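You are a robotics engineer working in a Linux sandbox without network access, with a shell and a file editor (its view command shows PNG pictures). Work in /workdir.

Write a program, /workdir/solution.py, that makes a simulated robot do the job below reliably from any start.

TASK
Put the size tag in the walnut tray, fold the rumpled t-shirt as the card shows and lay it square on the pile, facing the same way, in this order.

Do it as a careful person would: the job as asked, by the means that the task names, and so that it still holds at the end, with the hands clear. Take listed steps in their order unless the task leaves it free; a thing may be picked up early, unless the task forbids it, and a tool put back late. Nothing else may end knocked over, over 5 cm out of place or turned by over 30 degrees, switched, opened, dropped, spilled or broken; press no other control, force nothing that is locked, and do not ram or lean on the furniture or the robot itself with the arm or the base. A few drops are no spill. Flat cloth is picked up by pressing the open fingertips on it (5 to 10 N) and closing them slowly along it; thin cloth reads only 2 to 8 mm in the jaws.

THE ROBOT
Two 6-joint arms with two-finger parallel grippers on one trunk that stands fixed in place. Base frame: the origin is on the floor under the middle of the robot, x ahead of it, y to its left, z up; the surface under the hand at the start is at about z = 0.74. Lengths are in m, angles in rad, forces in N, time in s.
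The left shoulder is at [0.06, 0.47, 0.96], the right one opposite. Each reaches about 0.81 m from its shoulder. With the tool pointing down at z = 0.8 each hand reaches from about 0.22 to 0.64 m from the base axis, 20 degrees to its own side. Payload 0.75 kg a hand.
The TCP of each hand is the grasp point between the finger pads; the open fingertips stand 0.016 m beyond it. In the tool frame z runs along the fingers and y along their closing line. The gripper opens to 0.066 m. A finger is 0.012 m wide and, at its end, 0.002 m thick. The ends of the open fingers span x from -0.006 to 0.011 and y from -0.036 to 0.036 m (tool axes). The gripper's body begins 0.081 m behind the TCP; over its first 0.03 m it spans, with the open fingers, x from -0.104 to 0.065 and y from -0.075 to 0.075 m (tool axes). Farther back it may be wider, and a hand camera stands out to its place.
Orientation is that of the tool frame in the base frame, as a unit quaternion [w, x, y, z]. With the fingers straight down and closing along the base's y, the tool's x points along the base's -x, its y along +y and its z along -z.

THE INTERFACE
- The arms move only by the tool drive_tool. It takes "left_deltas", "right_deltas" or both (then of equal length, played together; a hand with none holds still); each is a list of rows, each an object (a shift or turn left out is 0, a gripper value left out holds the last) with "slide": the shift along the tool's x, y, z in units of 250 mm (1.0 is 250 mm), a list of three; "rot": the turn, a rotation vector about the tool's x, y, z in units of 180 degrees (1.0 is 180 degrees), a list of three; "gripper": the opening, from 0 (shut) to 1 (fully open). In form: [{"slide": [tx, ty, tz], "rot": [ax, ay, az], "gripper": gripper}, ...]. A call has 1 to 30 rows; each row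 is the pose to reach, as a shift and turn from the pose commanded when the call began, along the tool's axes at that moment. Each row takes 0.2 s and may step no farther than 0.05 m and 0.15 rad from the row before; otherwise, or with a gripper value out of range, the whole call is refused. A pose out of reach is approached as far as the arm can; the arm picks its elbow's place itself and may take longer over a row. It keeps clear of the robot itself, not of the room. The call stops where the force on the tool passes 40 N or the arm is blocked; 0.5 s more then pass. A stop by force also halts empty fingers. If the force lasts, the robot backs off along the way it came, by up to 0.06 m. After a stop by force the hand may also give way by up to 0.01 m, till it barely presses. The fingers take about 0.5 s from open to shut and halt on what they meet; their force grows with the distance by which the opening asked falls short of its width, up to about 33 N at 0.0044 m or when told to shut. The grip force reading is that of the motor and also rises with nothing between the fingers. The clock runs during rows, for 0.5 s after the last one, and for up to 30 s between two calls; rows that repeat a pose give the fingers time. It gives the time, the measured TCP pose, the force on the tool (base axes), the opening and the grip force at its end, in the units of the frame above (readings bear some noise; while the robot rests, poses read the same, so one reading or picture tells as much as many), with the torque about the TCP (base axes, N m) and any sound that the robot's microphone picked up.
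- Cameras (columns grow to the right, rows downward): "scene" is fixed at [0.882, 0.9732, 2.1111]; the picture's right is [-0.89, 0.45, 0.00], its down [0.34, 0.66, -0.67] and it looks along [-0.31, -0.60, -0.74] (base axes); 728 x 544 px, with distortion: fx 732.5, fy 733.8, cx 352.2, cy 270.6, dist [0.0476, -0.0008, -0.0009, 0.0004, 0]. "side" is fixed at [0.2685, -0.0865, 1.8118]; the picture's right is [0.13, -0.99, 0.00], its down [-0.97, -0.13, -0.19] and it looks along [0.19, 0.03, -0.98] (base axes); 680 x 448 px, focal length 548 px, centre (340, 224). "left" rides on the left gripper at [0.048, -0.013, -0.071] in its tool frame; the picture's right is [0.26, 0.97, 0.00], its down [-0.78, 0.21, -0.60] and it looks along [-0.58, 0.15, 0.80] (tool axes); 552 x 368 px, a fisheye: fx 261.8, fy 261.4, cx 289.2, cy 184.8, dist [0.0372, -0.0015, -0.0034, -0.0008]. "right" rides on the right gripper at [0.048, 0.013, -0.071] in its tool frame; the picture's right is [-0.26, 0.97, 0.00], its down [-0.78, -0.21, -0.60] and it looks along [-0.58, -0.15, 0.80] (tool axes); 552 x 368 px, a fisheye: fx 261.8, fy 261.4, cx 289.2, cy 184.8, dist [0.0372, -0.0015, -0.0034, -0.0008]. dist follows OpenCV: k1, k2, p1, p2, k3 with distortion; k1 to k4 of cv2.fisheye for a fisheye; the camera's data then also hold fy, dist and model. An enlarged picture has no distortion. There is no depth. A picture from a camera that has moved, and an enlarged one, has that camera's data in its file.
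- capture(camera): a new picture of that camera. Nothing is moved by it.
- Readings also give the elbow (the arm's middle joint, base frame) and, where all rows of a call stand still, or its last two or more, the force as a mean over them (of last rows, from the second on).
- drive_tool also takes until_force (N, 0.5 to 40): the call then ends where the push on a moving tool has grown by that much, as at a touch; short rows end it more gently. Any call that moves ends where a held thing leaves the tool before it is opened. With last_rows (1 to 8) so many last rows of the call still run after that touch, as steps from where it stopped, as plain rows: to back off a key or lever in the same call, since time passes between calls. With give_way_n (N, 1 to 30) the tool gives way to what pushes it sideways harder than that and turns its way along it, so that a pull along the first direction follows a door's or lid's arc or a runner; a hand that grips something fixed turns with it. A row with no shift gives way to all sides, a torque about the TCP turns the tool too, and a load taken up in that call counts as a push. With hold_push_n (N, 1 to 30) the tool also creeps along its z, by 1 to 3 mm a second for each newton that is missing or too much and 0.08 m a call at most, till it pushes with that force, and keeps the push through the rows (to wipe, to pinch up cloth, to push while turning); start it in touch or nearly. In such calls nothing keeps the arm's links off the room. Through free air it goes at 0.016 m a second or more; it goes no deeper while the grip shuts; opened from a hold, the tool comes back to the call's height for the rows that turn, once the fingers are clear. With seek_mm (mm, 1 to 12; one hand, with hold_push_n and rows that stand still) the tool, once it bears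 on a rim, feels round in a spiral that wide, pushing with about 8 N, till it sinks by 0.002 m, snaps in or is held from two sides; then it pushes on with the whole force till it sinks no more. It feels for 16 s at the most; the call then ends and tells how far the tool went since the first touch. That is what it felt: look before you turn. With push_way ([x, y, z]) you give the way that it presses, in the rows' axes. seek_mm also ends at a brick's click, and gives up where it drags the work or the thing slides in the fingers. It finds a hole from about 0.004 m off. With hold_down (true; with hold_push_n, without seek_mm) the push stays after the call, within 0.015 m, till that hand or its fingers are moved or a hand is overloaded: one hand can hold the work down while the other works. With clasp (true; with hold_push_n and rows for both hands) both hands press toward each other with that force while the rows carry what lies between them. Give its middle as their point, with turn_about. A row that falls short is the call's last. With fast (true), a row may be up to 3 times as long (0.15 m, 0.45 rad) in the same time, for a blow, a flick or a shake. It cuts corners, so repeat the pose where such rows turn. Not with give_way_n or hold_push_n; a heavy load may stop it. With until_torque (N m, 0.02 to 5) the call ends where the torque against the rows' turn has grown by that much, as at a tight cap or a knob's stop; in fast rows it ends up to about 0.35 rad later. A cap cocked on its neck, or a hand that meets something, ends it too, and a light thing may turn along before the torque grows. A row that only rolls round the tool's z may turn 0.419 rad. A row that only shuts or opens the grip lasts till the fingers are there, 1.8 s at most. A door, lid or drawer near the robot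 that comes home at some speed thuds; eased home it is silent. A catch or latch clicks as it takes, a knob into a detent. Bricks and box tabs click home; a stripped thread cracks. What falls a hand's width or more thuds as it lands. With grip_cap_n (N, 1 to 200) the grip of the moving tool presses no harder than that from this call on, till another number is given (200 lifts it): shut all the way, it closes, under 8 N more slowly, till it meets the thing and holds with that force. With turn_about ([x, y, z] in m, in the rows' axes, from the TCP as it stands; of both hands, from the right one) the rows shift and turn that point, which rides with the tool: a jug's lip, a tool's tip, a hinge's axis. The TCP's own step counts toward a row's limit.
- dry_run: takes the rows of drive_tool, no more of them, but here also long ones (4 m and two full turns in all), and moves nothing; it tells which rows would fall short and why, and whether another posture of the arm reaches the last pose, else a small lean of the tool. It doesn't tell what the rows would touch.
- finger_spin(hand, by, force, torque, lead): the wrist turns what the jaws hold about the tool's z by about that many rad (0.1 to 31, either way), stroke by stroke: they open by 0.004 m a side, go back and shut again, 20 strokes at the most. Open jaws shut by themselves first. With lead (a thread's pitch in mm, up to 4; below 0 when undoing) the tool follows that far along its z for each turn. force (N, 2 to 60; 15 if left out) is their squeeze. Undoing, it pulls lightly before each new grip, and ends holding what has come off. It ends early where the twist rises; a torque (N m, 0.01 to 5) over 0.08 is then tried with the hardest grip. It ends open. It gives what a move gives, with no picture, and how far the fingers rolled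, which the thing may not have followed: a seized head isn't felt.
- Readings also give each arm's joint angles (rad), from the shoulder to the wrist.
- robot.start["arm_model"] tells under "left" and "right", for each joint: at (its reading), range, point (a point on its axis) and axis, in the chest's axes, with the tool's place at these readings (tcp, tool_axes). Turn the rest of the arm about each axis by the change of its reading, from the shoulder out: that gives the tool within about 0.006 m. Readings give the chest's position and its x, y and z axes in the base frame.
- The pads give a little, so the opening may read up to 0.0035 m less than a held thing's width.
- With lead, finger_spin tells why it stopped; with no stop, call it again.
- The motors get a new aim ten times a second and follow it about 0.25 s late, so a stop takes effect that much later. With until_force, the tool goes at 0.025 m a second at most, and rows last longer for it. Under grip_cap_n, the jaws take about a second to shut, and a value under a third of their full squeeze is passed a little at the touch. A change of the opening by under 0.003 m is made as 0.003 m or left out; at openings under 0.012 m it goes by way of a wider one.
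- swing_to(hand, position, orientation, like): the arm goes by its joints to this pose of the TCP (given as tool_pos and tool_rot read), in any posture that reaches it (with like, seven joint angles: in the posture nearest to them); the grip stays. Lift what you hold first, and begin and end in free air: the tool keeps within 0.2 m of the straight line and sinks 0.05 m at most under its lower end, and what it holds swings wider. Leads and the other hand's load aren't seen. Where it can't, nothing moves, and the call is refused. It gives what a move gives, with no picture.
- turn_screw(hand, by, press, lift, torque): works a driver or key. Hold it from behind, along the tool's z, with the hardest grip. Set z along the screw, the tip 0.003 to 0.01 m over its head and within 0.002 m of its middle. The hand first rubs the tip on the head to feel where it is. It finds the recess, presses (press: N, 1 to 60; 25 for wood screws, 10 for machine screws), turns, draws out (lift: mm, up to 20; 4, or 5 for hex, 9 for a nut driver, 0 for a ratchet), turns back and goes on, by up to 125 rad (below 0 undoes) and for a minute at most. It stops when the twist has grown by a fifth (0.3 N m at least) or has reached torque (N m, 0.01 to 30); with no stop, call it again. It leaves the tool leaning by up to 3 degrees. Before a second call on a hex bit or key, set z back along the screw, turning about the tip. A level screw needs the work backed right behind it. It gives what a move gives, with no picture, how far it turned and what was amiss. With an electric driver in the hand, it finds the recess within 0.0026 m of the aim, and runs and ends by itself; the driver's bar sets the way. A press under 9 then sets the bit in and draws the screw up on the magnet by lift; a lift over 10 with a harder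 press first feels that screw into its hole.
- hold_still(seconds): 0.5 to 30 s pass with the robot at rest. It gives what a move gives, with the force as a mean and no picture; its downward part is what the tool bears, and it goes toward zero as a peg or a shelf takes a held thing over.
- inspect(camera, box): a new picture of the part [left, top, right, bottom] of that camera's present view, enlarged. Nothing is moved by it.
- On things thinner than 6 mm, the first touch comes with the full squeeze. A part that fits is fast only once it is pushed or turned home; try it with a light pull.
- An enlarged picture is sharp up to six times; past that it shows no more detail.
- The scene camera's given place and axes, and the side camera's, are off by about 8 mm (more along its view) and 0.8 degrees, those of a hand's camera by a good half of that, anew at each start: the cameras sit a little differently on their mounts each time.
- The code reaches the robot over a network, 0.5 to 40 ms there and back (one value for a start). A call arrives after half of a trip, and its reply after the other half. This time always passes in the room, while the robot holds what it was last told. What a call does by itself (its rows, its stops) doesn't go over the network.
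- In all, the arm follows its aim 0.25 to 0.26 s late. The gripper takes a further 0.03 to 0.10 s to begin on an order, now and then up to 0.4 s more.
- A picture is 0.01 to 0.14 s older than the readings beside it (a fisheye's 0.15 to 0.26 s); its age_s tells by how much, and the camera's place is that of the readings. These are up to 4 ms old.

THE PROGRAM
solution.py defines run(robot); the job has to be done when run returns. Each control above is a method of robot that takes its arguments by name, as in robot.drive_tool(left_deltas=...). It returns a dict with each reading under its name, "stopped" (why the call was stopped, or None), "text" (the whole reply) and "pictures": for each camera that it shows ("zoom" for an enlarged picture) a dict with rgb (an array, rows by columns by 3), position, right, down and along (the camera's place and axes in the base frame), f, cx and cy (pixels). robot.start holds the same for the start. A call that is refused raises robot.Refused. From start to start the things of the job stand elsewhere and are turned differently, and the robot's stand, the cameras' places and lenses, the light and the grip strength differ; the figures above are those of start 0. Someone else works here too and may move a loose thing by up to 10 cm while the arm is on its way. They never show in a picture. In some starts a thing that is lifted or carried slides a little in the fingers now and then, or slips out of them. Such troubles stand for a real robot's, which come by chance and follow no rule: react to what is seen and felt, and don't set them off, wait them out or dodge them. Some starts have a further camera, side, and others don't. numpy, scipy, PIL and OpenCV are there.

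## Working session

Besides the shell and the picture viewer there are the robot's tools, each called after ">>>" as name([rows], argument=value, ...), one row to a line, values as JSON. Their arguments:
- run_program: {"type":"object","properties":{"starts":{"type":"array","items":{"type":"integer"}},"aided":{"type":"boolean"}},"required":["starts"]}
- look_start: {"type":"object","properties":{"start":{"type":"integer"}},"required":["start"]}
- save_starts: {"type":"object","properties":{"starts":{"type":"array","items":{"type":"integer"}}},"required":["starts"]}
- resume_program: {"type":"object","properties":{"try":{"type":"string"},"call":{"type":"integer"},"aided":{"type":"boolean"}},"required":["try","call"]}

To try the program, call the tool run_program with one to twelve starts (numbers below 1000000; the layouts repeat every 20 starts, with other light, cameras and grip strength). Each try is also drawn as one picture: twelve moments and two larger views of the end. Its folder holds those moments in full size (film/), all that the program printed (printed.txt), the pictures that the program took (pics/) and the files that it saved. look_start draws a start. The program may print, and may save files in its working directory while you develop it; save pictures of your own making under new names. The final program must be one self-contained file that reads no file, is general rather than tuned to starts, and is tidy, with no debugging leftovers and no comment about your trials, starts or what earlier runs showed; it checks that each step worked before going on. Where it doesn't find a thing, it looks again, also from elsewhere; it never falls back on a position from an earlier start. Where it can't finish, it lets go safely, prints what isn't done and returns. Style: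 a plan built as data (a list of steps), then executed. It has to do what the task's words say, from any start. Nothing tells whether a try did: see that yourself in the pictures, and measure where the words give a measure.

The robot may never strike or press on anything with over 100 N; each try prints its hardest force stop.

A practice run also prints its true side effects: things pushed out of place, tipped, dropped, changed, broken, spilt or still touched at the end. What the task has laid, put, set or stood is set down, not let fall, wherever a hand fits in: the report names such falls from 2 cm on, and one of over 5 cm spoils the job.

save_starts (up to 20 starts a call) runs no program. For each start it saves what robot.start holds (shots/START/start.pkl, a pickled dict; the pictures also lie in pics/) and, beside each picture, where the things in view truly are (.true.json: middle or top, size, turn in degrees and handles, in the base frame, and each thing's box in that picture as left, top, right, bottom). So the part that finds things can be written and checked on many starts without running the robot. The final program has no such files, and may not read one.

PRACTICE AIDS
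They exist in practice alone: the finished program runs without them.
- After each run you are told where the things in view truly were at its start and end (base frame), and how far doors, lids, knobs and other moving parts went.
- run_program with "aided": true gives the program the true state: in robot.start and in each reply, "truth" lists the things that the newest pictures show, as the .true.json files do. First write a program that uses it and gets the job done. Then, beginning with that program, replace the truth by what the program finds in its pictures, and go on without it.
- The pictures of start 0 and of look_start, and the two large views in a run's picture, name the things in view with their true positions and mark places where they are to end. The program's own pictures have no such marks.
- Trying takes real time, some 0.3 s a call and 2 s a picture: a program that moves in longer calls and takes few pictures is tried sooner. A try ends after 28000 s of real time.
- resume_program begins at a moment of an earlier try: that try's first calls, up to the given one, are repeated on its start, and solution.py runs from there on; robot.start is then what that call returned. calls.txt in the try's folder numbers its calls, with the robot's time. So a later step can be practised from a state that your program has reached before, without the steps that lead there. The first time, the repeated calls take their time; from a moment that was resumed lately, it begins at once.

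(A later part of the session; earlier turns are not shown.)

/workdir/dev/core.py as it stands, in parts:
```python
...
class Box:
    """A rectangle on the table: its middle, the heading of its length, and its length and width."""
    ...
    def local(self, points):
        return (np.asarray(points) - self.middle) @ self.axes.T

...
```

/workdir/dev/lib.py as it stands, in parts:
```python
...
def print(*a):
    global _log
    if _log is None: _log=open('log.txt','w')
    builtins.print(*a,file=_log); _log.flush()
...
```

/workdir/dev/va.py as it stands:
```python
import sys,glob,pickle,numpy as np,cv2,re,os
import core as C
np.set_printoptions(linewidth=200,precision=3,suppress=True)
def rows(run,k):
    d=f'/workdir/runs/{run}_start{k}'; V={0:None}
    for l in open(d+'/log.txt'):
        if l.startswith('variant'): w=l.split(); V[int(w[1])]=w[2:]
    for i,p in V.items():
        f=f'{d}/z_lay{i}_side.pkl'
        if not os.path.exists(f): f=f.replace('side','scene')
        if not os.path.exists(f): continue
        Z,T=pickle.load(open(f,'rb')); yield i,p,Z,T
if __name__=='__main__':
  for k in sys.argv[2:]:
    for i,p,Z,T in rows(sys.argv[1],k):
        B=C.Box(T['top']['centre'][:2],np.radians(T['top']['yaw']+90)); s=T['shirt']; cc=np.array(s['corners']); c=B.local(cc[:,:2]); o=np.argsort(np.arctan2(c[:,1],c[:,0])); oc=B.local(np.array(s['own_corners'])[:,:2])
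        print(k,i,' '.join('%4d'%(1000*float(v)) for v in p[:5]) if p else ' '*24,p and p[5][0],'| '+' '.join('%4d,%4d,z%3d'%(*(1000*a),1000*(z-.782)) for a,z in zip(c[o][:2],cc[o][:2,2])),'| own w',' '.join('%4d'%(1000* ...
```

View /workdir/v/a.png

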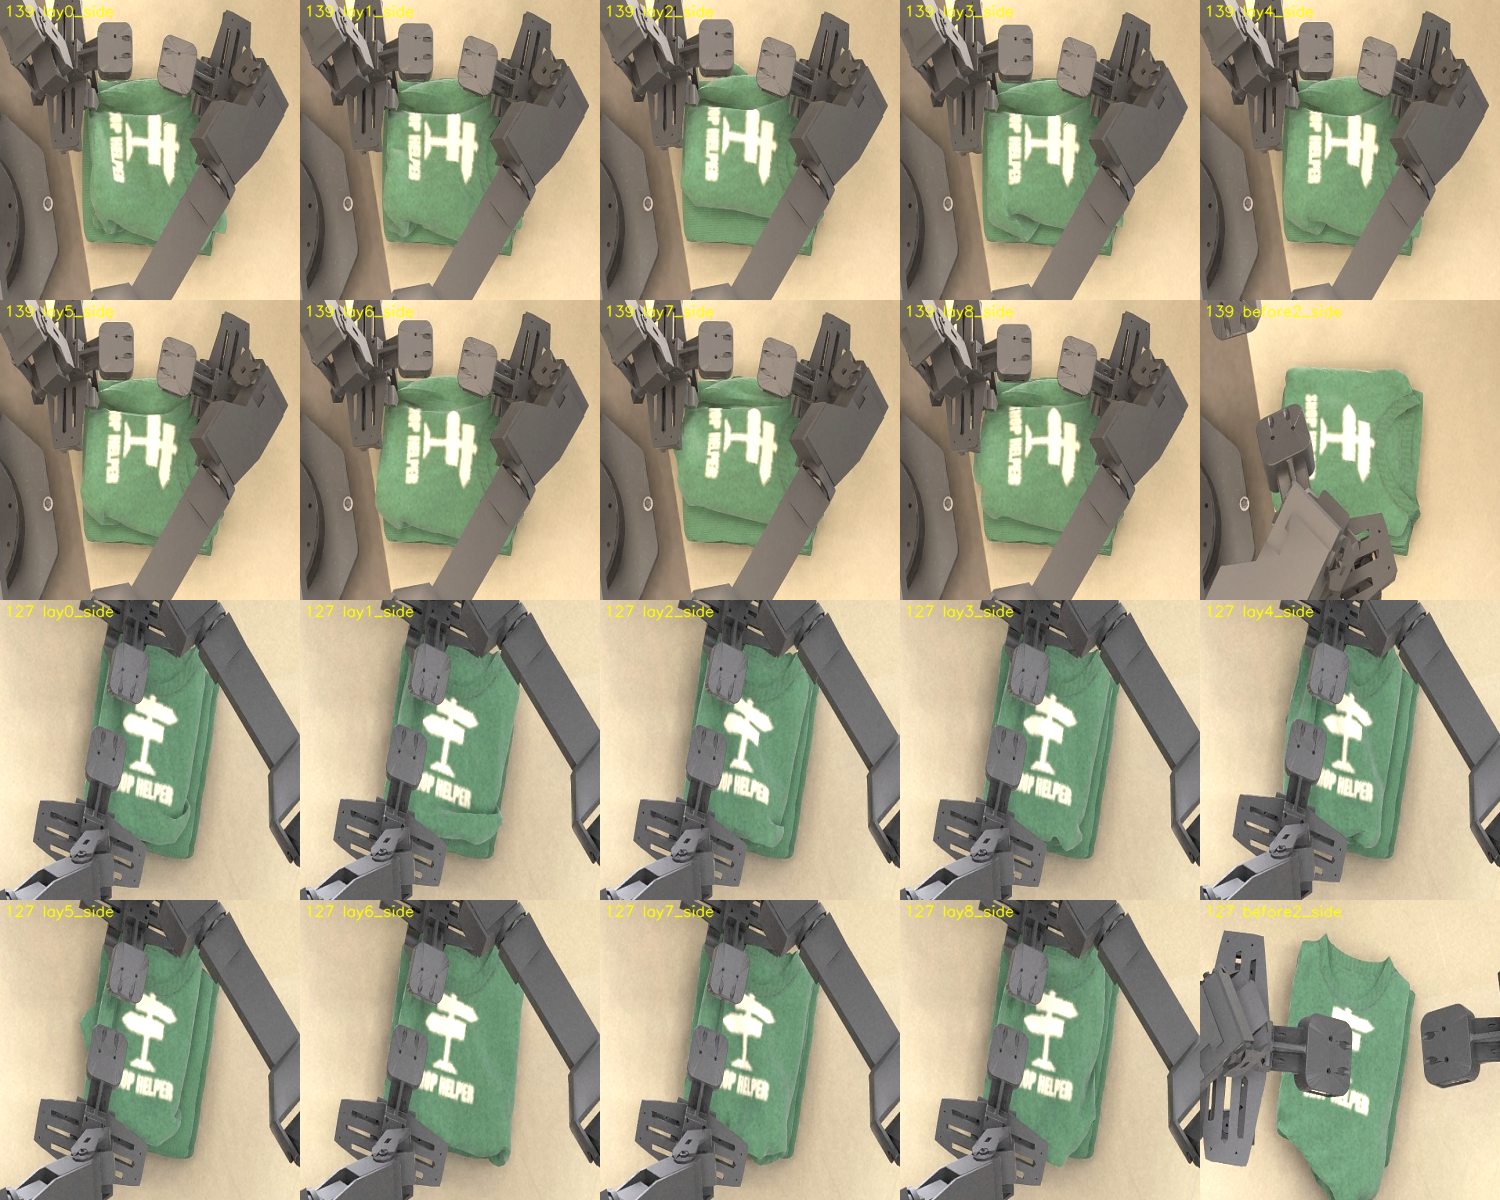

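```bash
cd /workdir/dev; cat > vr.py <<'EOF'
from va import *
K=sys.argv[2:]; X=[];Y=[]
for n,k in enumerate(K):
    for i,p,Z,T in rows(sys.argv[1],k):
        if p is None: continue
        B=C.Box(T['top']['centre'][:2],np.radians(T['top']['yaw']+90)); s=T['shirt']; cc=np.array(s['corners']); c=B.local(cc[:,:2]); o=np.argsort(np.arctan2(c[:,1],c[:,0])); oc=B.local(np.array(s['own_corners'])[:,:2])
        X.append(np.r_[(np.array(p[:5],float)-[-0.025,0.17,-0.105,0.02,0.01])*100,i-1,np.eye(len(K))[n]]); Y.append(1000*np.r_[c[o][0,1],c[o][1,1],oc[:,1],s['top_z']-0.782,cc[o][0,2]-0.782])
X=np.array(X);Y=np.array(Y); b=np.linalg.lstsq(X,Y,rcond=None)[0]; r=Y-X@b; sd=np.sqrt((r**2).sum(0)/(len(X)-X.shape[1])); se=np.sqrt(np.diag(np.linalg.inv(X.T@X)))
print('          LRw    URw   hemL   hemR  slvL   shR   top   LRz')
for n,row,e in zip(['td','ht','wt','slack','skew','rep']+K,b,se): print('%-6s'%n,' '.join('%6.1f'%v for v in row),' se %.2f'%e)
print('sd    ',' '.join('%6.1f'%v for v in sd))
EOF
python3 vr.py 025 121 123 124 127 132 133 139
```

```text
          LRw    URw   hemL   hemR  slvL   shR   top   LRz
td        7.3    5.1    0.0    7.5   11.0    0.8   -0.4    0.7  se 0.09
ht       -1.1   -2.5    1.8   -2.0   -0.1    0.8   -0.8    1.1  se 0.09
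wt        2.6   -1.5   -0.1    1.7    1.7    4.9    0.6   -0.7  se 0.11
slack     0.9    0.4   -2.2    1.2   -0.7   -2.6    1.7   -0.3  se 0.11
skew      6.5    1.9    0.7    2.8    8.4    0.2    0.3   -0.4  se 0.11
rep      -0.5    0.2   -2.9    3.4   -0.2   -0.4    0.5   -1.6  se 0.05
121     -83.9  -71.5   30.1   -0.1   41.5  -46.6   64.8   40.7  se 0.39
123     -84.7  -95.8  -11.2  -28.0   37.5  -65.3   52.4   20.2  se 0.39
124     -55.3  -71.4    9.0    9.7   63.4  -25.7   51.0   38.1  se 0.39
127     -67.9  -73.2   13.6    4.6   65.7  -36.0   48.7   28.7  se 0.39
132     -63.6  -77.0   60.6   15.4   68.8  -28.6   66.3   46.4  se 0.39
133     -58.2  -72.5   12.5   26.3   53.9  -26.6   62.7   31.6  se 0.39
139     -54.4  -73.7   10.9    5.3   64.5  -41.1   49.9   32.4  se 0.39
sd       11.2   11.4    9.7   12.5    9.4   10.6    5.0    9.0
```

```bash
cd /workdir/dev; ls -la --time-style=+%H:%M *.py | awk '{print $5,$6,$7}' | tr '\n' ';'; echo; ls ../runs | sed 's/_start.*//' | uniq -c | tr '\n' ';'; ls ../runs/021_start*/ | head -30 | tr '\n' ' '; ls ../*.md ../*.txt *.md *.txt 2>/dev/null
```

```text
5075 10:48 ba.py;3700 10:49 ba2.py;1684 17:11 bench.py;872 16:47 brief.py;449 17:10 build.py;2227 09:42 cam.py;70837 19:26 core.py;72435 17:35 core_023.py;70837 19:29 core_025.py;13874 13:51 devkit.py;1759 18:41 dig.py;4065 19:26 e1.py;352 17:13 ed.py;448 11:59 exp015.py;5046 13:51 exp018.py;5792 14:43 exp019.py;6436 15:16 exp020.py;6729 15:55 exp021.py;4190 16:47 exp022.py;4167 19:05 exp024.py;2835 19:26 exp025.py;68666 19:26 final.py;14125 10:25 lib.py;1027 11:54 looks.py;4085 16:05 mock.py;1143 19:16 ms.py;621 19:17 ms2.py;486 19:19 ob.py;783 16:48 obl.py;6621 16:05 old_50_cloth.py;1345 19:14 pk.py;2674 18:41 sh2.py;599 09:44 show.py;1091 16:54 t_b.py;634 16:56 t_b2.py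;965 17:04 t_b3.py;957 17:05 t_b4.py;806 12:02 t_body.py;1036 12:02 t_body2.py;2550 10:52 t_cal.py;1606 10:54 t_cal2.py;2276 11:13 t_cal3.py;747 11:09 t_field.py;1759 11:10 t_find.py;837 12:08 t_heap.py;1324 12:15 t_look.py;1620 11:08 t_map.py;1322 17:32 t_p.py;1249 12:14 t_plan.py;600 16:03 t_print.py;323 19:00 t_prof.py;1171 19:13 t_push.py;638 17:12 t_r.py;908 13:52 t_reach.py;651 13:44 t_room.py;697 13:45 t_room2.py;719 16:51 t_tag.py;920 19:02 t_tag2.py;784 18:46 t_tag3.py;916 16:54 t_z.py;356 10:21 tops.py;1144 20:23 va.py;959 20:24 vr.py;605 20:23 vz.py;6262 19:28 world.py;591 19:05 wrapper.py;
      1 002;      1 003;      4 004;      6 005;      4 006;      6 007;      6 008;      1 009;      1 010;      6 011;      1 014;     12 015;      2 016;     12 017;     12 018;     12 019;     12 020;     12 021;     12 022;     12 023;     12 024;     12 025;../runs/021_start11/: cal.pkl calls.txt film film.png log.txt look1_pass1.pkl look2_flat.pkl look3_half.pkl look4_side.pkl look5_z1.pkl look6_z2.pkl pics printed.txt solution.py  ../runs/021_start13/: cal.pkl calls.txt film film.png log.txt look1_pass1.pkl look2_flat.pkl look3_half.pkl look4_side.pkl look5_z1.pkl look6_z2.pkl pics printed.txt 
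```

```bash
cd /workdir/dev; for n in 019 020 021; do echo "== $n"; awk '/^(@guarded|def run|def plan|P=|T=|PLAN)/{p=1} p' exp$n.py | cut -c1-260 | head -32; grep -h '^def \|"""' exp$n.py | cut -c1-150 | tr '\n' ';' ; done
```

```text
== 019
@guarded
def run(r):
    K=startno(); x=U(r); x.survey(); x.y0={11:0.04,2:0.07,7:0.02,8:-0.01}.get(K%20,0.0); Y0=0.235
    l,ridge,double,inset,grip={13:(.14,0,0,.025,.6),11:(.125,1.57,0,.02,.7),31:(.19,0,0,.03,.6),51:(.14,1.57,1,.025,.6),8:(.16,0,1,.025,.75),28:(.14,0,0,.035,.6),9:(.16,0.8,0,.025,.6),29:(.19,1.57,1,.02,.7),7:(.125,0,1,.03,.5),27:(.14,1.57,0,.03,.6),19:(.16,-0
    Y0+=0.035*(l>0.18); log(l,ridge,double,inset,grip); xn=max(0.28,x.edge+0.02)
    x.p1(); x.look('pass1'); x.y0=0.035; x.fold1(xn,Y0); x.look('fold1')
    if double:
        x.fold2(1,full=0.55); x.look('fold1b'); x.refold(xn,Y0); x.look('fold1c')
    x.fold2(1); x.look('strip'); x.tuck(l); x.look('tuck',z=0.75)
    if l<0.18: x.roll(ridge); x.look('packet',z=0.752)
    x.zoom(x.g.xy[x.m].mean(0)); x.carry(ridge,inset,grip); x.y0=-0.03; x.look('carried',z=0.752); x.zoom(x.g.xy[x.m].mean(0))
def run(r):;== 020
@guarded
def run(r):
    K=startno(); x=U(r); x.survey(); x.y0={11:0.04,2:0.07,7:0.02,8:-0.01}.get(K%20,0.0); Y=-0.19
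    wt,l,down,w,grip={13:(.125,.14,.05,.066,.5),33:(.0925,.125,.06,.055,.6),53:(.125,.21,.05,.066,.6),11:(.125,.15,.04,.066,.7),31:(.135,.13,.05,.055,.8),8:(.125,.16,.06,.066,.5),28:(.11,.21,.06,.06,.7),9:(.125,.15,.05,.06,.7),29:(.11,.135,.07,.05,.6),7:(.125,
    log(wt,l,down,w,grip); xn=max(0.285,x.edge+0.035)
    x.p1(); x.look('pass1'); x.y0=0.015; x.turn_over(wt,Y); x.look('turned'); x.fold1(xn,Y); x.look('fold1'); x.fold2(); x.look('strip'); B=None
    if l<0.2:
        x.tuck(l,0.066); x.look('tuck',z=0.75); x.roll(down,w,grip); x.look('packet',z=0.752)
    else:
        B,_=x.box(); x.tuck(l,0.066,0.09); x.look('mid',z=0.752); x.wing(B,-1,0.085); x.wing(B,1,0.085); x.look('wing2',z=0.752)
    x.zoom(x.g.xy[x.m].mean(0)); x.carry(down,w,grip,B); x.y0=-0.03; x.look('carried',z=0.752); x.zoom(x.g.xy[x.m].mean(0))
def run(r):;== 021
@guarded
def run(r):
    K=startno(); x=U(r); x.survey(); x.y0={11:0.04,2:0.07,7:0.02,8:-0.01}.get(K%20,0.0); Y0=0.235
    base=dict(f=0.13,Lm=0.212,w=0.11,top=0.018,g=0.55,t=0.004,drag=0.02,over=0.01,h=0.185,side=1)
    P=dict(base,**{13:{},33:dict(side=0),53:dict(w=0.13,g=0.7),11:dict(over=0.03),31:dict(f=0.115,Lm=0.205),8:dict(drag=0.04),28:dict(side=0,g=0.7,over=0.0),9:dict(h=0.17),29:dict(side=0,top=0.025,w=0.13),7:dict(g=0.4,t=0.007),27:dict(h=0.2,over=0.02),48:dict(
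    xn=max(0.285,x.edge+0.035); c=(max(0.39,x.edge+0.135),-0.04+0.04*(K%20==11))
    x.p1(); x.look('pass1'); x.y0=0.035; x.flatten(P['f'],xn,Y0); x.look('flat'); x.mid(P['Lm'],P['w'],0.17); x.look('half')
    if P['side']: x.side(xn,P); x.y0=0.08; x.look('side')
    x.line(x.half_frame(),0.095,P['top'],0.018,P['g'],1.57); x.zlay(c,P); x.y0=-0.03; x.look('z1',z=0.752); x.zoom(c); B=x.box()
    x.line(B,B.size[1]/2-0.012,P['top'],0.018,0.6); x.zlay(c,dict(base,over=0.02 if P['over']<0.02 else 0.0)); x.look('z2',z=0.752); x.zoom(c); x.box()
def drape(b,middle,line,toward,course,z=TABLE,stretch=0.005,snap=None):;    """line: final heading from the right hand to the left; course: (along toward from middle, up)""";def natural(L,drag=0.025,low=0.02): return [(-0.95*L-drag,L+0.045),(-0.86*L-drag,L-0.015),(-0.66*L-0.7*drag,0.62*L+0.01),(-0.29*L,0.19*L+0.012),(-0.14;def run(r):;
```

```bash
cd /workdir/dev; python3 dig.py 023 fetch,pile 100 102 103 104 105 106 109 114 115 116 117 118 | sed -E 's/ \.9[0-9] v[0-9]*_[a-z]* / /g; s/None [.0-9]* v[0-9]*_[a-z]* //g; s/pushed [-. 0-9]* pile/=> /g; s/ \.77[0-9]* / /g; s/ \.75 / /g' | awk '{print}' | cut -c1-230
```

```text
023_start100 
 fetch@210 pile .494 -.415 24.5 .21 .18 .586 -.371 25.1 T .501 -.411 -66.0 .508 -.404 -68.0 push right .494 -.415 24.5 to .405 -.12 -17.2 =>  .423 -.120 -14.9 .211 .18 .521 -.145 -14.8 T .428 -.121 -106.0 .437 -.128 -106.0 OK 
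 pile@313 push right .425 -.119 -15.5 to .494 -.415 24.5 =>  .515 -.417 23.2 .249 .207 .583 -.360 22.2 T .504 -.421 -68.0 .51 -.405 -68.0 OK
023_start102 
 fetch@185 pile .422 -.305 32.1 .212 .18 .506 -.249 32.5 T .421 -.307 -59.0 .427 -.302 -61.0 push right .422 -.305 32.1 to .405 -.12 -10.7 =>  .394 -.111 -9.1 .21 .182 .495 -.125 -8.1 T .395 -.118 -99.0 .403 -.128 -100.0 OK 
 pile@249 push right .395 -.111 -9.6 to .422 -.305 32.1 =>  .444 -.315 31.3 .24 .215 .508 -.252 31.6 T .424 -.311 -60.0 .43 -.305 -62.0 FAIL 
 pile@268 push right .444 -.315 31.3 to .423 -.303 32.1 =>  .440 -.311 32.9 .241 .213 .503 -.248 33.0 T .42 -.308 -59.0 .428 -.304 -61.0 OK
023_start103 
 fetch@242 pile .400 -.269 -23.2 .21 .18 .494 -.305 -22.4 T .409 -.263 -113.0 .419 -.259 -115.0 push right .400 -.269 -23.2 to .405 -.12 -17.2 =>  .433 -.133 -15.1 .211 .18 .530 -.158 -15.3 T .441 -.127 -105.0 .453 -.135 -106.0 FA
 fetch@264 push right .433 -.133 -15.1 to .405 -.12 -17.2 =>  .386 -.120 -17.8 .212 .183 .482 -.148 -16.2 T .392 -.117 -106.0 .404 -.124 -106.0 OK 
 pile@317 push right .387 -.120 -17.8 to .400 -.269 -23.2 =>  .389 -.274 -24.9 .203 .189 .453 -.307 -27.3 T .383 -.257 -114.0 .393 -.258 -114.0 OK
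023_start104 
 fetch@216 pile .562 -.342 -5.1 .211 .179 .662 -.349 -4.8 T .567 -.344 -95.0 .577 -.346 -98.0 push right .562 -.342 -5.1 to .444 -.103 -17.2 pushed .002 -.003 -.007 -.007 -.009 .005 6.3 .7 .5 PRINT After trying to bring the pile w
 fetch@248 PRINT Trying to bring the pile within reach of both hands the pile lies out of reach. pile .466 -.101 -19.3 .25 .182 .579 -.139 -16.8 T .488 -.114 -107.0 .497 -.119 -109.0 OK 
 pile@291 push right .483 -.105 -18.8 to .640 -.266 -5.1 <STOPPED drive_tool 300.8 stopped in row 10 (right hand): the force on the tool passed its limit at 40 N (the readings ar> =>  .611 -.176 -1.4 .23 .205 .709 -.168 -1.6 .56 v
 pile@308 PRINT Trying to put the pile back in its place the pile lies out of reach. pile .615 -.184 -2.2 .238 .21 .713 -.174 -2.6 T .607 -.187 -96.0 .609 -.191 -97.0 FAIL 
 pile@314 PRINT Trying to put the pile back in its place the pile lies out of reach. pile .614 -.184 -1.6 .237 .21 .712 -.173 -2.4 T .607 -.187 -96.0 .609 -.191 -97.0 FAIL 
 pile@319 PRINT Trying to put the pile back in its place the pile lies out of reach. pile .614 -.183 -2.1 .238 .209 .712 -.173 -2.6 T .607 -.187 -96.0 .609 -.191 -97.0 FAIL 
 pile@325 PRINT Trying to put the pile back in its place the pile lies out of reach. pile .615 -.184 -1.6 .237 .21 .712 -.173 -2.6 T .607 -.187 -96.0 .609 -.191 -97.0 FAIL 
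 pile@330 PRINT Trying to put the pile back in its place the pile lies out of reach. pile .614 -.183 -2.1 .237 .209 .712 -.174 -2.8 T .607 -.187 -96.0 .609 -.191 -97.0 FAIL
023_start105 
 fetch@192 pile .447 -.432 -19.0 .207 .177 .544 -.462 -18.2 T .453 -.437 -109.0 .461 -.434 -112.0 push right .447 -.432 -19.0 to .405 -.12 -17.2 =>  .451 -.130 -15.2 .207 .176 .547 -.155 -15.1 T .456 -.134 -106.0 .466 -.141 -106.0
 fetch@216 push right .451 -.130 -15.2 to .405 -.12 -17.2 =>  .389 -.118 -18.1 .206 .176 .484 -.146 -17.5 T .393 -.121 -108.0 .404 -.128 -108.0 OK 
 pile@270 push right .389 -.116 -18.1 to .447 -.432 -19.0 =>  .404 -.437 -19.5 .224 .2 .489 -.468 -25.9 T .408 -.429 -113.0 .416 -.433 -112.0 FAIL 
 pile@286 push right .404 -.437 -19.5 to .447 -.432 -19.0 <STOPPED drive_tool 293.4 stopped in row 4 (right hand): the force on the tool passed its limit at 40 N (the readings are> =>  .434 -.441 -21.1 .223 .2 .519 -.473 -26.9 T .
023_start106 
 fetch@189 pile .378 -.362 -6.5 .209 .178 .478 -.371 -5.9 T .387 -.363 -96.0 .397 -.366 -99.0 push right .378 -.362 -6.5 to .405 -.12 -17.2 =>  .417 -.113 -15.5 .21 .18 .514 -.139 -14.5 T .423 -.117 -105.0 .432 -.124 -105.0 OK 
 pile@312 push right .417 -.112 -16.1 to .378 -.362 -6.5 =>  .384 -.364 -9.6 .231 .209 .513 -.37 18.6 .62 v14_pile T .38 -.378 -99.0 .381 -.37 -106.0 OK
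023_start109 
 fetch@166 pile .538 -.408 -20.4 .209 .178 .634 -.441 -19.7 T .546 -.409 -110.0 .555 -.406 -113.0 push right .538 -.408 -20.4 to .423 -.114 -17.2 =>  .490 -.122 -25.3 .209 .178 .58 -.165 -25.2 T .496 -.124 -115.0 .507 -.13 -116.0 
 fetch@190 PRINT Trying to bring the pile within reach of both hands the pile lies out of reach. pile .494 -.121 -26.2 .21 .18 .583 -.165 -25.0 T .496 -.124 -115.0 .507 -.13 -116.0 FAIL 
 fetch@196 PRINT Trying to bring the pile within reach of both hands the pile lies out of reach. pile .493 -.120 -25.6 .211 .18 .583 -.164 -25.0 T .496 -.124 -115.0 .507 -.13 -116.0 FAIL 
 fetch@201 PRINT Trying to bring the pile within reach of both hands the pile lies out of reach. pile .493 -.121 -26.5 .211 .18 .583 -.165 -25.1 T .496 -.124 -115.0 .507 -.13 -116.0 FAIL 
 pile@239 push right .492 -.123 -26.0 to .629 -.354 -20.4 =>  .675 -.288 -14.6 .237 .218 -.303 -17.3 T .668 -.284 -107.0 .67 -.287 -108.0 FAIL 
 pile@258 PRINT Trying to put the pile back in its place the pile lies out of reach. pile .675 -.293 -15.1 .238 .218 -.306 -16.7 T .668 -.284 -107.0 .67 -.287 -108.0 FAIL 
 pile@264 PRINT Trying to put the pile back in its place the pile lies out of reach. pile .674 -.291 -15.7 .235 .218 -.305 -17.0 T .668 -.284 -107.0 .67 -.287 -108.0 FAIL 
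 pile@269 PRINT Trying to put the pile back in its place the pile lies out of reach. pile .674 -.292 -15.2 .238 .218 -.305 -16.7 T .668 -.284 -107.0 .67 -.287 -108.0 FAIL 
 pile@275 PRINT Trying to put the pile back in its place the pile lies out of reach. pile .673 -.292 -15.2 .238 .218 .769 -.306 -16.8 T .668 -.284 -107.0 .67 -.287 -108.0 FAIL 
 pile@280 PRINT Trying to put the pile back in its place the pile lies out of reach. pile .675 -.292 -15.1 .238 .218 -.306 -16.7 T .668 -.284 -107.0 .67 -.287 -108.0 FAIL
023_start114 
 fetch@422 pile .478 -.274 -3.1 .21 .179 .580 -.276 -2.3 T .485 -.272 -93.0 .495 -.272 -96.0 push right .478 -.274 -3.1 to .411 -.118 -17.2 =>  .436 -.127 -16.8 .21 .178 .533 -.155 -16.8 T .441 -.126 -107.0 .452 -.134 -107.0 OK 
 pile@480 push right .438 -.126 -17.3 to .478 -.274 -3.1 =>  .462 -.289 -10.6 .242 .188 .551 -.288 -5.1 T .46 -.282 -94.0 .473 -.282 -95.0 OK
023_start115 
 fetch@239 pile .404 -.282 -25.3 .211 .179 .497 -.323 -24.9 T .41 -.284 -115.0 .419 -.28 -118.0 push right .404 -.282 -25.3 to .405 -.12 -17.2 =>  .448 -.131 -15.8 .208 .178 .545 -.157 -15.7 T .452 -.131 -106.0 .462 -.137 -106.0 F
 fetch@261 push right .448 -.131 -15.8 to .405 -.12 -17.2 =>  .385 -.110 -20.1 .21 .181 .480 -.142 -18.3 T .387 -.113 -109.0 .397 -.12 -108.0 OK 
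 pile@369 push right .385 -.108 -20.3 to .404 -.282 -25.3 =>  .379 -.293 -27.5 .199 .198 .421 -.346 -43.3 .82 v17_pile T .379 -.286 -120.0 .392 -.279 -119.0 FAIL 
 pile@389 push right .379 -.293 -27.5 to .401 -.277 -25.3 =>  .391 -.264 -28.3 .208 .186 .447 -.314 -37.0 T .395 -.263 -114.0 .4 -.269 -117.0 OK
023_start116 
 fetch@204 pile .406 -.532 3.2 .209 .179 .507 -.523 4.0 T .404 -.533 -87.0 .415 -.527 -89.0 push right .406 -.532 3.2 to .405 -.12 -17.2 =>  .438 -.129 -15.4 .209 .177 .534 -.155 -15.4 T .433 -.131 -106.0 .442 -.138 -106.0 OK 
 pile@268 push right .438 -.128 -16.0 to .406 -.532 3.2 =>  .407 -.554 -1.4 .239 .203 .501 -.549 -1.8 T .403 -.545 -90.0 .416 -.537 -90.0 OK
023_start117 
 fetch@212 pile .482 -.465 -13.3 .21 .179 .581 -.486 -12.8 T .492 -.462 -103.0 .502 -.463 -106.0 push right .482 -.465 -13.3 to .405 -.12 -17.2 =>  .452 -.131 -15.0 .21 .178 .549 -.155 -14.7 T .458 -.129 -105.0 .469 -.136 -106.0 F
 fetch@238 push right .452 -.131 -15.0 to .405 -.12 -17.2 =>  .391 -.116 -18.3 .209 .178 .486 -.145 -17.6 T .395 -.114 -108.0 .406 -.121 -109.0 OK 
 pile@291 push right .390 -.115 -18.1 to .482 -.465 -13.3 =>  .426 -.466 -17.9 .234 .19 .519 -.498 -20.8 T .446 -.46 -107.0 .457 -.461 -107.0 FAIL 
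 pile@313 push right .426 -.466 -17.9 to .482 -.465 -13.3 =>  .491 -.477 -17.9 .226 .189 .586 -.508 -20.6 T .505 -.469 -107.0 .5 -.467 -106.0 OK
023_start118 
 fetch@433 pile .473 -.418 -29.9 .21 .179 .563 -.467 -29.3 T .477 -.421 -120.0 .486 -.418 -123.0 push right .473 -.418 -29.9 to .405 -.12 -17.2 =>  .500 -.138 -32.4 .21 .179 .584 -.191 -31.9 T .504 -.141 -123.0 .512 -.149 -123.0 F
 fetch@458 PRINT Trying to bring the pile within reach of both hands the pile lies out of reach. pile .501 -.138 -32.0 .213 .18 .585 -.191 -31.8 T .504 -.141 -123.0 .512 -.149 -123.0 FAIL 
 fetch@464 PRINT Trying to bring the pile within reach of both hands the pile lies out of reach. pile .501 -.138 -31.9 .212 .179 .585 -.191 -31.7 T .504 -.141 -123.0 .512 -.149 -123.0 FAIL 
 fetch@470 PRINT Trying to bring the pile within reach of both hands the pile lies out of reach. pile .501 -.138 -32.2 .213 .179 .585 -.191 -31.8 T .504 -.141 -123.0 .512 -.149 -123.0 FAIL 
 pile@578 push right .500 -.140 -32.6 to .599 -.362 -29.9 =>  .647 -.328 -26.5 .202 .207 .705 -.360 -34.9 T .628 -.307 -117.0 .628 -.308 -117.0 FAIL 
 pile@596 PRINT Trying to put the pile back in its place the pile lies out of reach. pile .630 -.322 -27.8 .243 .21 .705 -.363 -35.7 T .628 -.307 -117.0 .628 -.308 -117.0 FAIL 
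 pile@602 PRINT Trying to put the pile back in its place the pile lies out of reach. pile .629 -.324 -30.5 .245 .214 .705 -.363 -35.3 T .628 -.307 -117.0 .628 -.308 -117.0 FAIL 
 pile@608 PRINT Trying to put the pile back in its place the pile lies out of reach. pile .629 -.321 -27.2 .245 .209 .704 -.362 -35.3 T .628 -.307 -117.0 .628 -.308 -117.0 FAIL 
 pile@613 PRINT Trying to put the pile back in its place the pile lies out of reach. pile .630 -.324 -29.7 .245 .212 .705 -.363 -35.3 T .628 -.307 -117.0 .628 -.308 -117.0 FAIL 
 pile@619 PRINT Trying to put the pile back in its place the pile lies out of reach. pile .629 -.322 -27.2 .246 .209 .705 -.363 -35.5 T .628 -.307 -117.0 .628 -.308 -117.0 FAIL
```

```bash
cd /workdir/dev; wc -l parts/*.py; cat parts/60_things.py
```

```text
  169 parts/10_geometry.py
  100 parts/20_views.py
   88 parts/30_map.py
  155 parts/35_find.py
   98 parts/36_shirt.py
  173 parts/40_body.py
  100 parts/50_cloth.py
  156 parts/55_scene.py
  226 parts/60_things.py
  140 parts/70_fold.py
   73 parts/80_plan.py
    4 parts/99_dev.py
 1482 total
# ---------------------------------------------------------------- the tag and the tray

CARRYING = TABLE + 0.145


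def grasps(body, hand, box, z, grip):
    """Poses that close across a box, for each lean and either way round, and their cost: infinite where they don't fit."""
    flip, lean = (a.ravel() for a in np.meshgrid((0, np.pi), np.arange(-0.7, 0.75, 0.1)))
    bearing = body.arms[hand].bearing(box.middle)
    swing = wrap(box.angle + flip - bearing)
    poses = level(box.middle, z, bearing + swing, lean)
    fits = body.fits(hand, poses, grip) & body.arms[hand].reaches(shifted(poses, -0.012 * UP)) & (np.abs(swing) < 2.4)
    return poses, np.where(fits, np.abs(lean) + 0.15 * np.abs(swing), np.inf)


def transfer(body, hand, start, start_z, goals, goal_z, grip):
    """The best poses for taking a box and putting it at one of some goals, and that goal; or None."""
    takes, effort = grasps(body, hand, start, start_z, grip)
    best = (np.inf, None)
    for goal in goals:
        puts, cost = grasps(body, hand, goal, goal_z, grip)
        i = (cost + effort).argmin()
        if (cost + effort)[i] < best[0]:
            best = ((cost + effort)[i], (takes[i], puts[i], goal))
    return best[1]


def tag_transfer(scene, hand, tag, goals):
    return transfer(scene.body, hand, tag, scene.support(tag.middle) + 0.003, goals, scene.support(goals[0].middle) + 0.001, 1.0)


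def in_tray(scene):
    return [scene.tag.moved(scene.tray.middle, scene.tray.angle + k * np.pi / 2) for k in range(4)]


def hand_for_tray(scene, tag):
    return next((hand for hand in HANDS if tag_transfer(scene, hand, tag, in_tray(scene))), None)


def carry_tag(scene, hand, goals):
    body = scene.body
    take, _, _ = tag_transfer(scene, hand, scene.tag, goals)
    body.alone(hand, backed(take, 0.1), 1.0)
    tag = scene.tag_in([body.view(hand)], scene.tag.middle, 0.05)
    TRACE("see", "hover", tag)
    if tag and not tag.near(scene.tag, 0.02, 0.3, np.pi):
        raise Failed("the size tag has been moved")
    take, put, goal = tag_transfer(scene, hand, tag or scene.tag, goals) or tag_transfer(scene, hand, scene.tag, goals)
    scene.tag_set_down = False
    if not (body.arrive(hand, take) and body.set_grip([hand], 0.0) and 0.012 < body.opening(hand) < 0.046):
        body.let_go([hand], 1.0)
        raise Failed("the size tag was missed")
    TRACE("took", hand, body.opening(hand), body.pose(hand) - take)
    scene.tag = goal
    held = body.move({hand: [raised(take, CARRYING), raised(put, CARRYING)]}, step=0.04) and body.opening(hand) > 0.012
    if body.opening(hand) > 0.012:
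        scene.tag_set_down = body.arrive(hand, put) and held and body.opening(hand) > 0.012
    TRACE("put", hand, body.opening(hand), body.pose(hand) - put, body.state[hand + "_force"])
    body.let_go([hand], 0.9)


def free_spots(scene):
    """Places and headings for the tag on the bare table between the arms, the best first."""
    grid = Grid((0.28, 0.58), (-0.24, 0.24), 0.01)
    taken = np.zeros(grid.xy.shape[:2], np.uint8)
    cv2.fillPoly(taken, [np.int32((scene.heap - grid.origin)[:, ::-1] / grid.cell + 0.5)], 1)
    gaps = [grid.distance(taken > 0), scene.pile.distance(grid.xy), scene.tray.distance(grid.xy), grid.xy[..., 0] - scene.edge]
    far = np.max([np.linalg.norm(grid.xy - arm.shoulder[:2], axis=2) for arm in scene.body.arms.values()], axis=0)
    spots = []
    for angle in np.arange(0, np.pi, np.pi / 6):
        rim = np.vstack([Box((0, 0), angle, size).rim() for size in (TAG_SIZE, (0.02, 0.09))])
        room = grid.read(np.min(gaps, axis=0), grid.xy[:, :, None] + rim).min(-1)
        good = (room > 0.004) & (far < 0.7)
        spots += [(cost, xy, angle) for cost, xy in zip((np.maximum(far, 0.6) - 3 * np.minimum(room, 0.025))[good], grid.xy[good])]
    return [Box(xy, angle, TAG_SIZE) for _, xy, angle in sorted(spots, key=lambda spot: spot[0])]


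def pass_tag(scene):
    """Where no hand reaches both the tag and the tray, one lays the tag out for the other."""
    if hand_for_tray(scene, scene.tag):
        return
    hand = "left" if scene.tag.middle[1] > 0 else "right"
    for spot in free_spots(scene)[:600]:
        goals = [spot, spot.moved(spot.middle, spot.angle + np.pi)]
        if tag_transfer(scene, hand, scene.tag, goals) and hand_for_tray(scene, spot):
            TRACE("spot", spot)
            return carry_tag(scene, hand, goals)
    raise Failed("there is no free spot for the size tag")


def tag_within_reach(scene):
    scene.see_tag()
    return hand_for_tray(scene, scene.tag) is not None


def stow_tag(scene):
    hand = hand_for_tray(scene, scene.tag)
    if hand is None:
        raise Failed("the size tag lies out of reach")
    carry_tag(scene, hand, in_tray(scene))


def tag_stowed(scene):
    views = scene.close_up(scene.tray.middle, TRAY_RIM)
    scene.see_tray(views)
    scene.see_tag(views)
    return scene.tag_set_down and scene.tray.distance(scene.tag.rim()).max() < -0.002


def slide_tray(scene, goal):
    """Takes the tray by a wall that the tag leaves free, and slides it over the table."""
    body, tray = scene.body, scene.tray
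    options = []
    for angle in tray.angle + np.arange(4) * np.pi / 2:
        wall = Box(tray.middle + (TRAY_SIZE[0] / 2 - 0.004) * way(angle + np.pi / 2), angle, (0.02, 0.04))
        poses = transfer(body, "left", wall, TRAY_FLOOR + 0.004, [wall.moved(wall.middle + goal - tray.middle)], TRAY_FLOOR + 0.004, 0.45)
        if poses:
            options.append((max(0.035 - scene.tag.distance(wall.middle), 0) + 0.01 * np.linalg.norm(poses[0][4:]), poses))
    if not options:
        raise Failed("the tray lies out of reach")
    take, put, _ = min(options, key=lambda option: option[0])[1]
    body.alone("left", shifted(take, 0.12 * UP), 0.45)
    if body.arrive("left", take) and body.set_grip(["left"], 0.0) and 0.002 < body.opening("left") < 0.014:
        TRACE("took", "tray", body.opening("left"), body.pose("left") - take)
        body.move({"left": [body.aim("left") + put - take]}, step=0.025)
        scene.tag, scene.tray = scene.tag.moved(scene.tag.middle + goal - tray.middle), tray.moved(goal)
    TRACE("put", "tray", body.opening("left"), body.pose("left") - put, body.state["left_force"])
    body.let_go(["left"], 0.45)


def tray_in_way(scene):
    """How far the tray reaches into the place where the shirt is folded."""
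    return max(scene.middle() + 0.245, 0.29) - scene.tray.rim()[:, 1].min()


def move_tray_aside(scene):
    if tray_in_way(scene) > 0:
        scene.homes.setdefault("tray", scene.tray)
        x, y = scene.tray.middle
        slide_tray(scene, vec(np.clip(x, 0.38, 0.5), min(y + tray_in_way(scene) + 0.025, scene.left_end - 0.07)))


def tray_aside(scene):
    if "tray" in scene.homes:
        scene.see_tray()
    return tray_in_way(scene) < 0.005


def move_tray_back(scene):
    if "tray" in scene.homes:
        views = scene.close_up(scene.tray.middle, TRAY_RIM)
        scene.see_tray(views)
        scene.tag = scene.tag_in(views, scene.tray.middle, 0.05) or scene.tag
        slide_tray(scene, scene.homes["tray"].middle)


def tray_back(scene):
    scene.see_tray()
    return scene.tray.near(scene.homes.get("tray", scene.tray), 0.025, 0.35)


# ---------------------------------------------------------------- the pile


def slide_pile(scene, goal, top):
    """Presses the open fingertips on the middle of the pile, from a height just over its top, and slides it over the table."""
    body, hand = scene.body, "right"
    body.room.pop("pile", None)
    poses = transfer(body, hand, scene.pile, PILE_TOP, [goal], PILE_TOP, 1.0)
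    if poses is None:
        raise Failed("the pile lies out of reach")
    take, put, _ = poses
    TRACE("slide", scene.pile, "to", goal, take, put)
    body.alone(hand, shifted(take, 0.14 * UP), 1.0)
    if body.arrive(hand, shifted(take, (top - PILE_TOP) * UP)) and body.bear_down(hand, BEARING[0]):
        end = body.pose(hand) + put - take
        TRACE("bears", body.pose(hand) - take, body.state["right_force"])
        if body.move({hand: [body.aim(hand) + put - take]}, step=0.025):
            body.move({hand: [shifted(body.aim(hand), (end - body.pose(hand))[:2])]})
            scene.pile = goal
    TRACE("slid", body.pose(hand) - put, body.aim(hand) - put, body.state["right_force"])
    slack = np.r_[body.pose(hand)[:2], body.aim(hand)[2:]]
    body.move({hand: [slack, slack, shifted(slack, 0.03 * UP), shifted(slack, 0.14 * UP)]})


BEARING = [0.007]


def stretch_to(scene, pile):
    """How far the left hand has to reach to lay the shirt on the pile there."""
    return np.linalg.norm(pile.world(-0.094, -0.115) - scene.body.arms["left"].shoulder[:2])


def laying_place(scene):
    """Where both hands can lay the shirt on the pile, as far as may be from the shirt."""
    places = (Box((max(0.405, scene.edge + 0.125), y), -0.3, PILE_SIZE) for y in np.arange(-0.2, 0.1, 0.002))
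    return next(place for place in places if stretch_to(scene, place) < 0.708)


def fetch_pile(scene):
    if "pile" not in scene.homes:
        frame = scene.see_pile()
        if frame and abs(wrap(frame.angle - scene.pile.angle)) > np.pi / 2:
            scene.pile = scene.pile.moved(scene.pile.middle, wrap(scene.pile.angle + np.pi))
        scene.homes["pile"] = scene.pile
    slide_pile(scene, laying_place(scene), PILE_TOP + 0.002)


def pile_fetched(scene):
    scene.see_pile()
    if stretch_to(scene, scene.pile) > 0.732 or not scene.pile.near(laying_place(scene), 0.055, 0.25):
        return False
    frame = scene.shirt and scene.shirt.frame
    return not frame or pinch_poses(scene.body, seam_spots(frame, SECOND_SIDE, (-0.034, -0.187)), TABLE, 0.72) is not None


def return_pile(scene):
    if "pile" in scene.homes:
        slide_pile(scene, scene.homes["pile"], PILE_TOP + 0.02)


def pile_back(scene):
    scene.see_pile()
    return scene.pile.near(scene.homes.get("pile", scene.pile), 0.032, 0.25)
```

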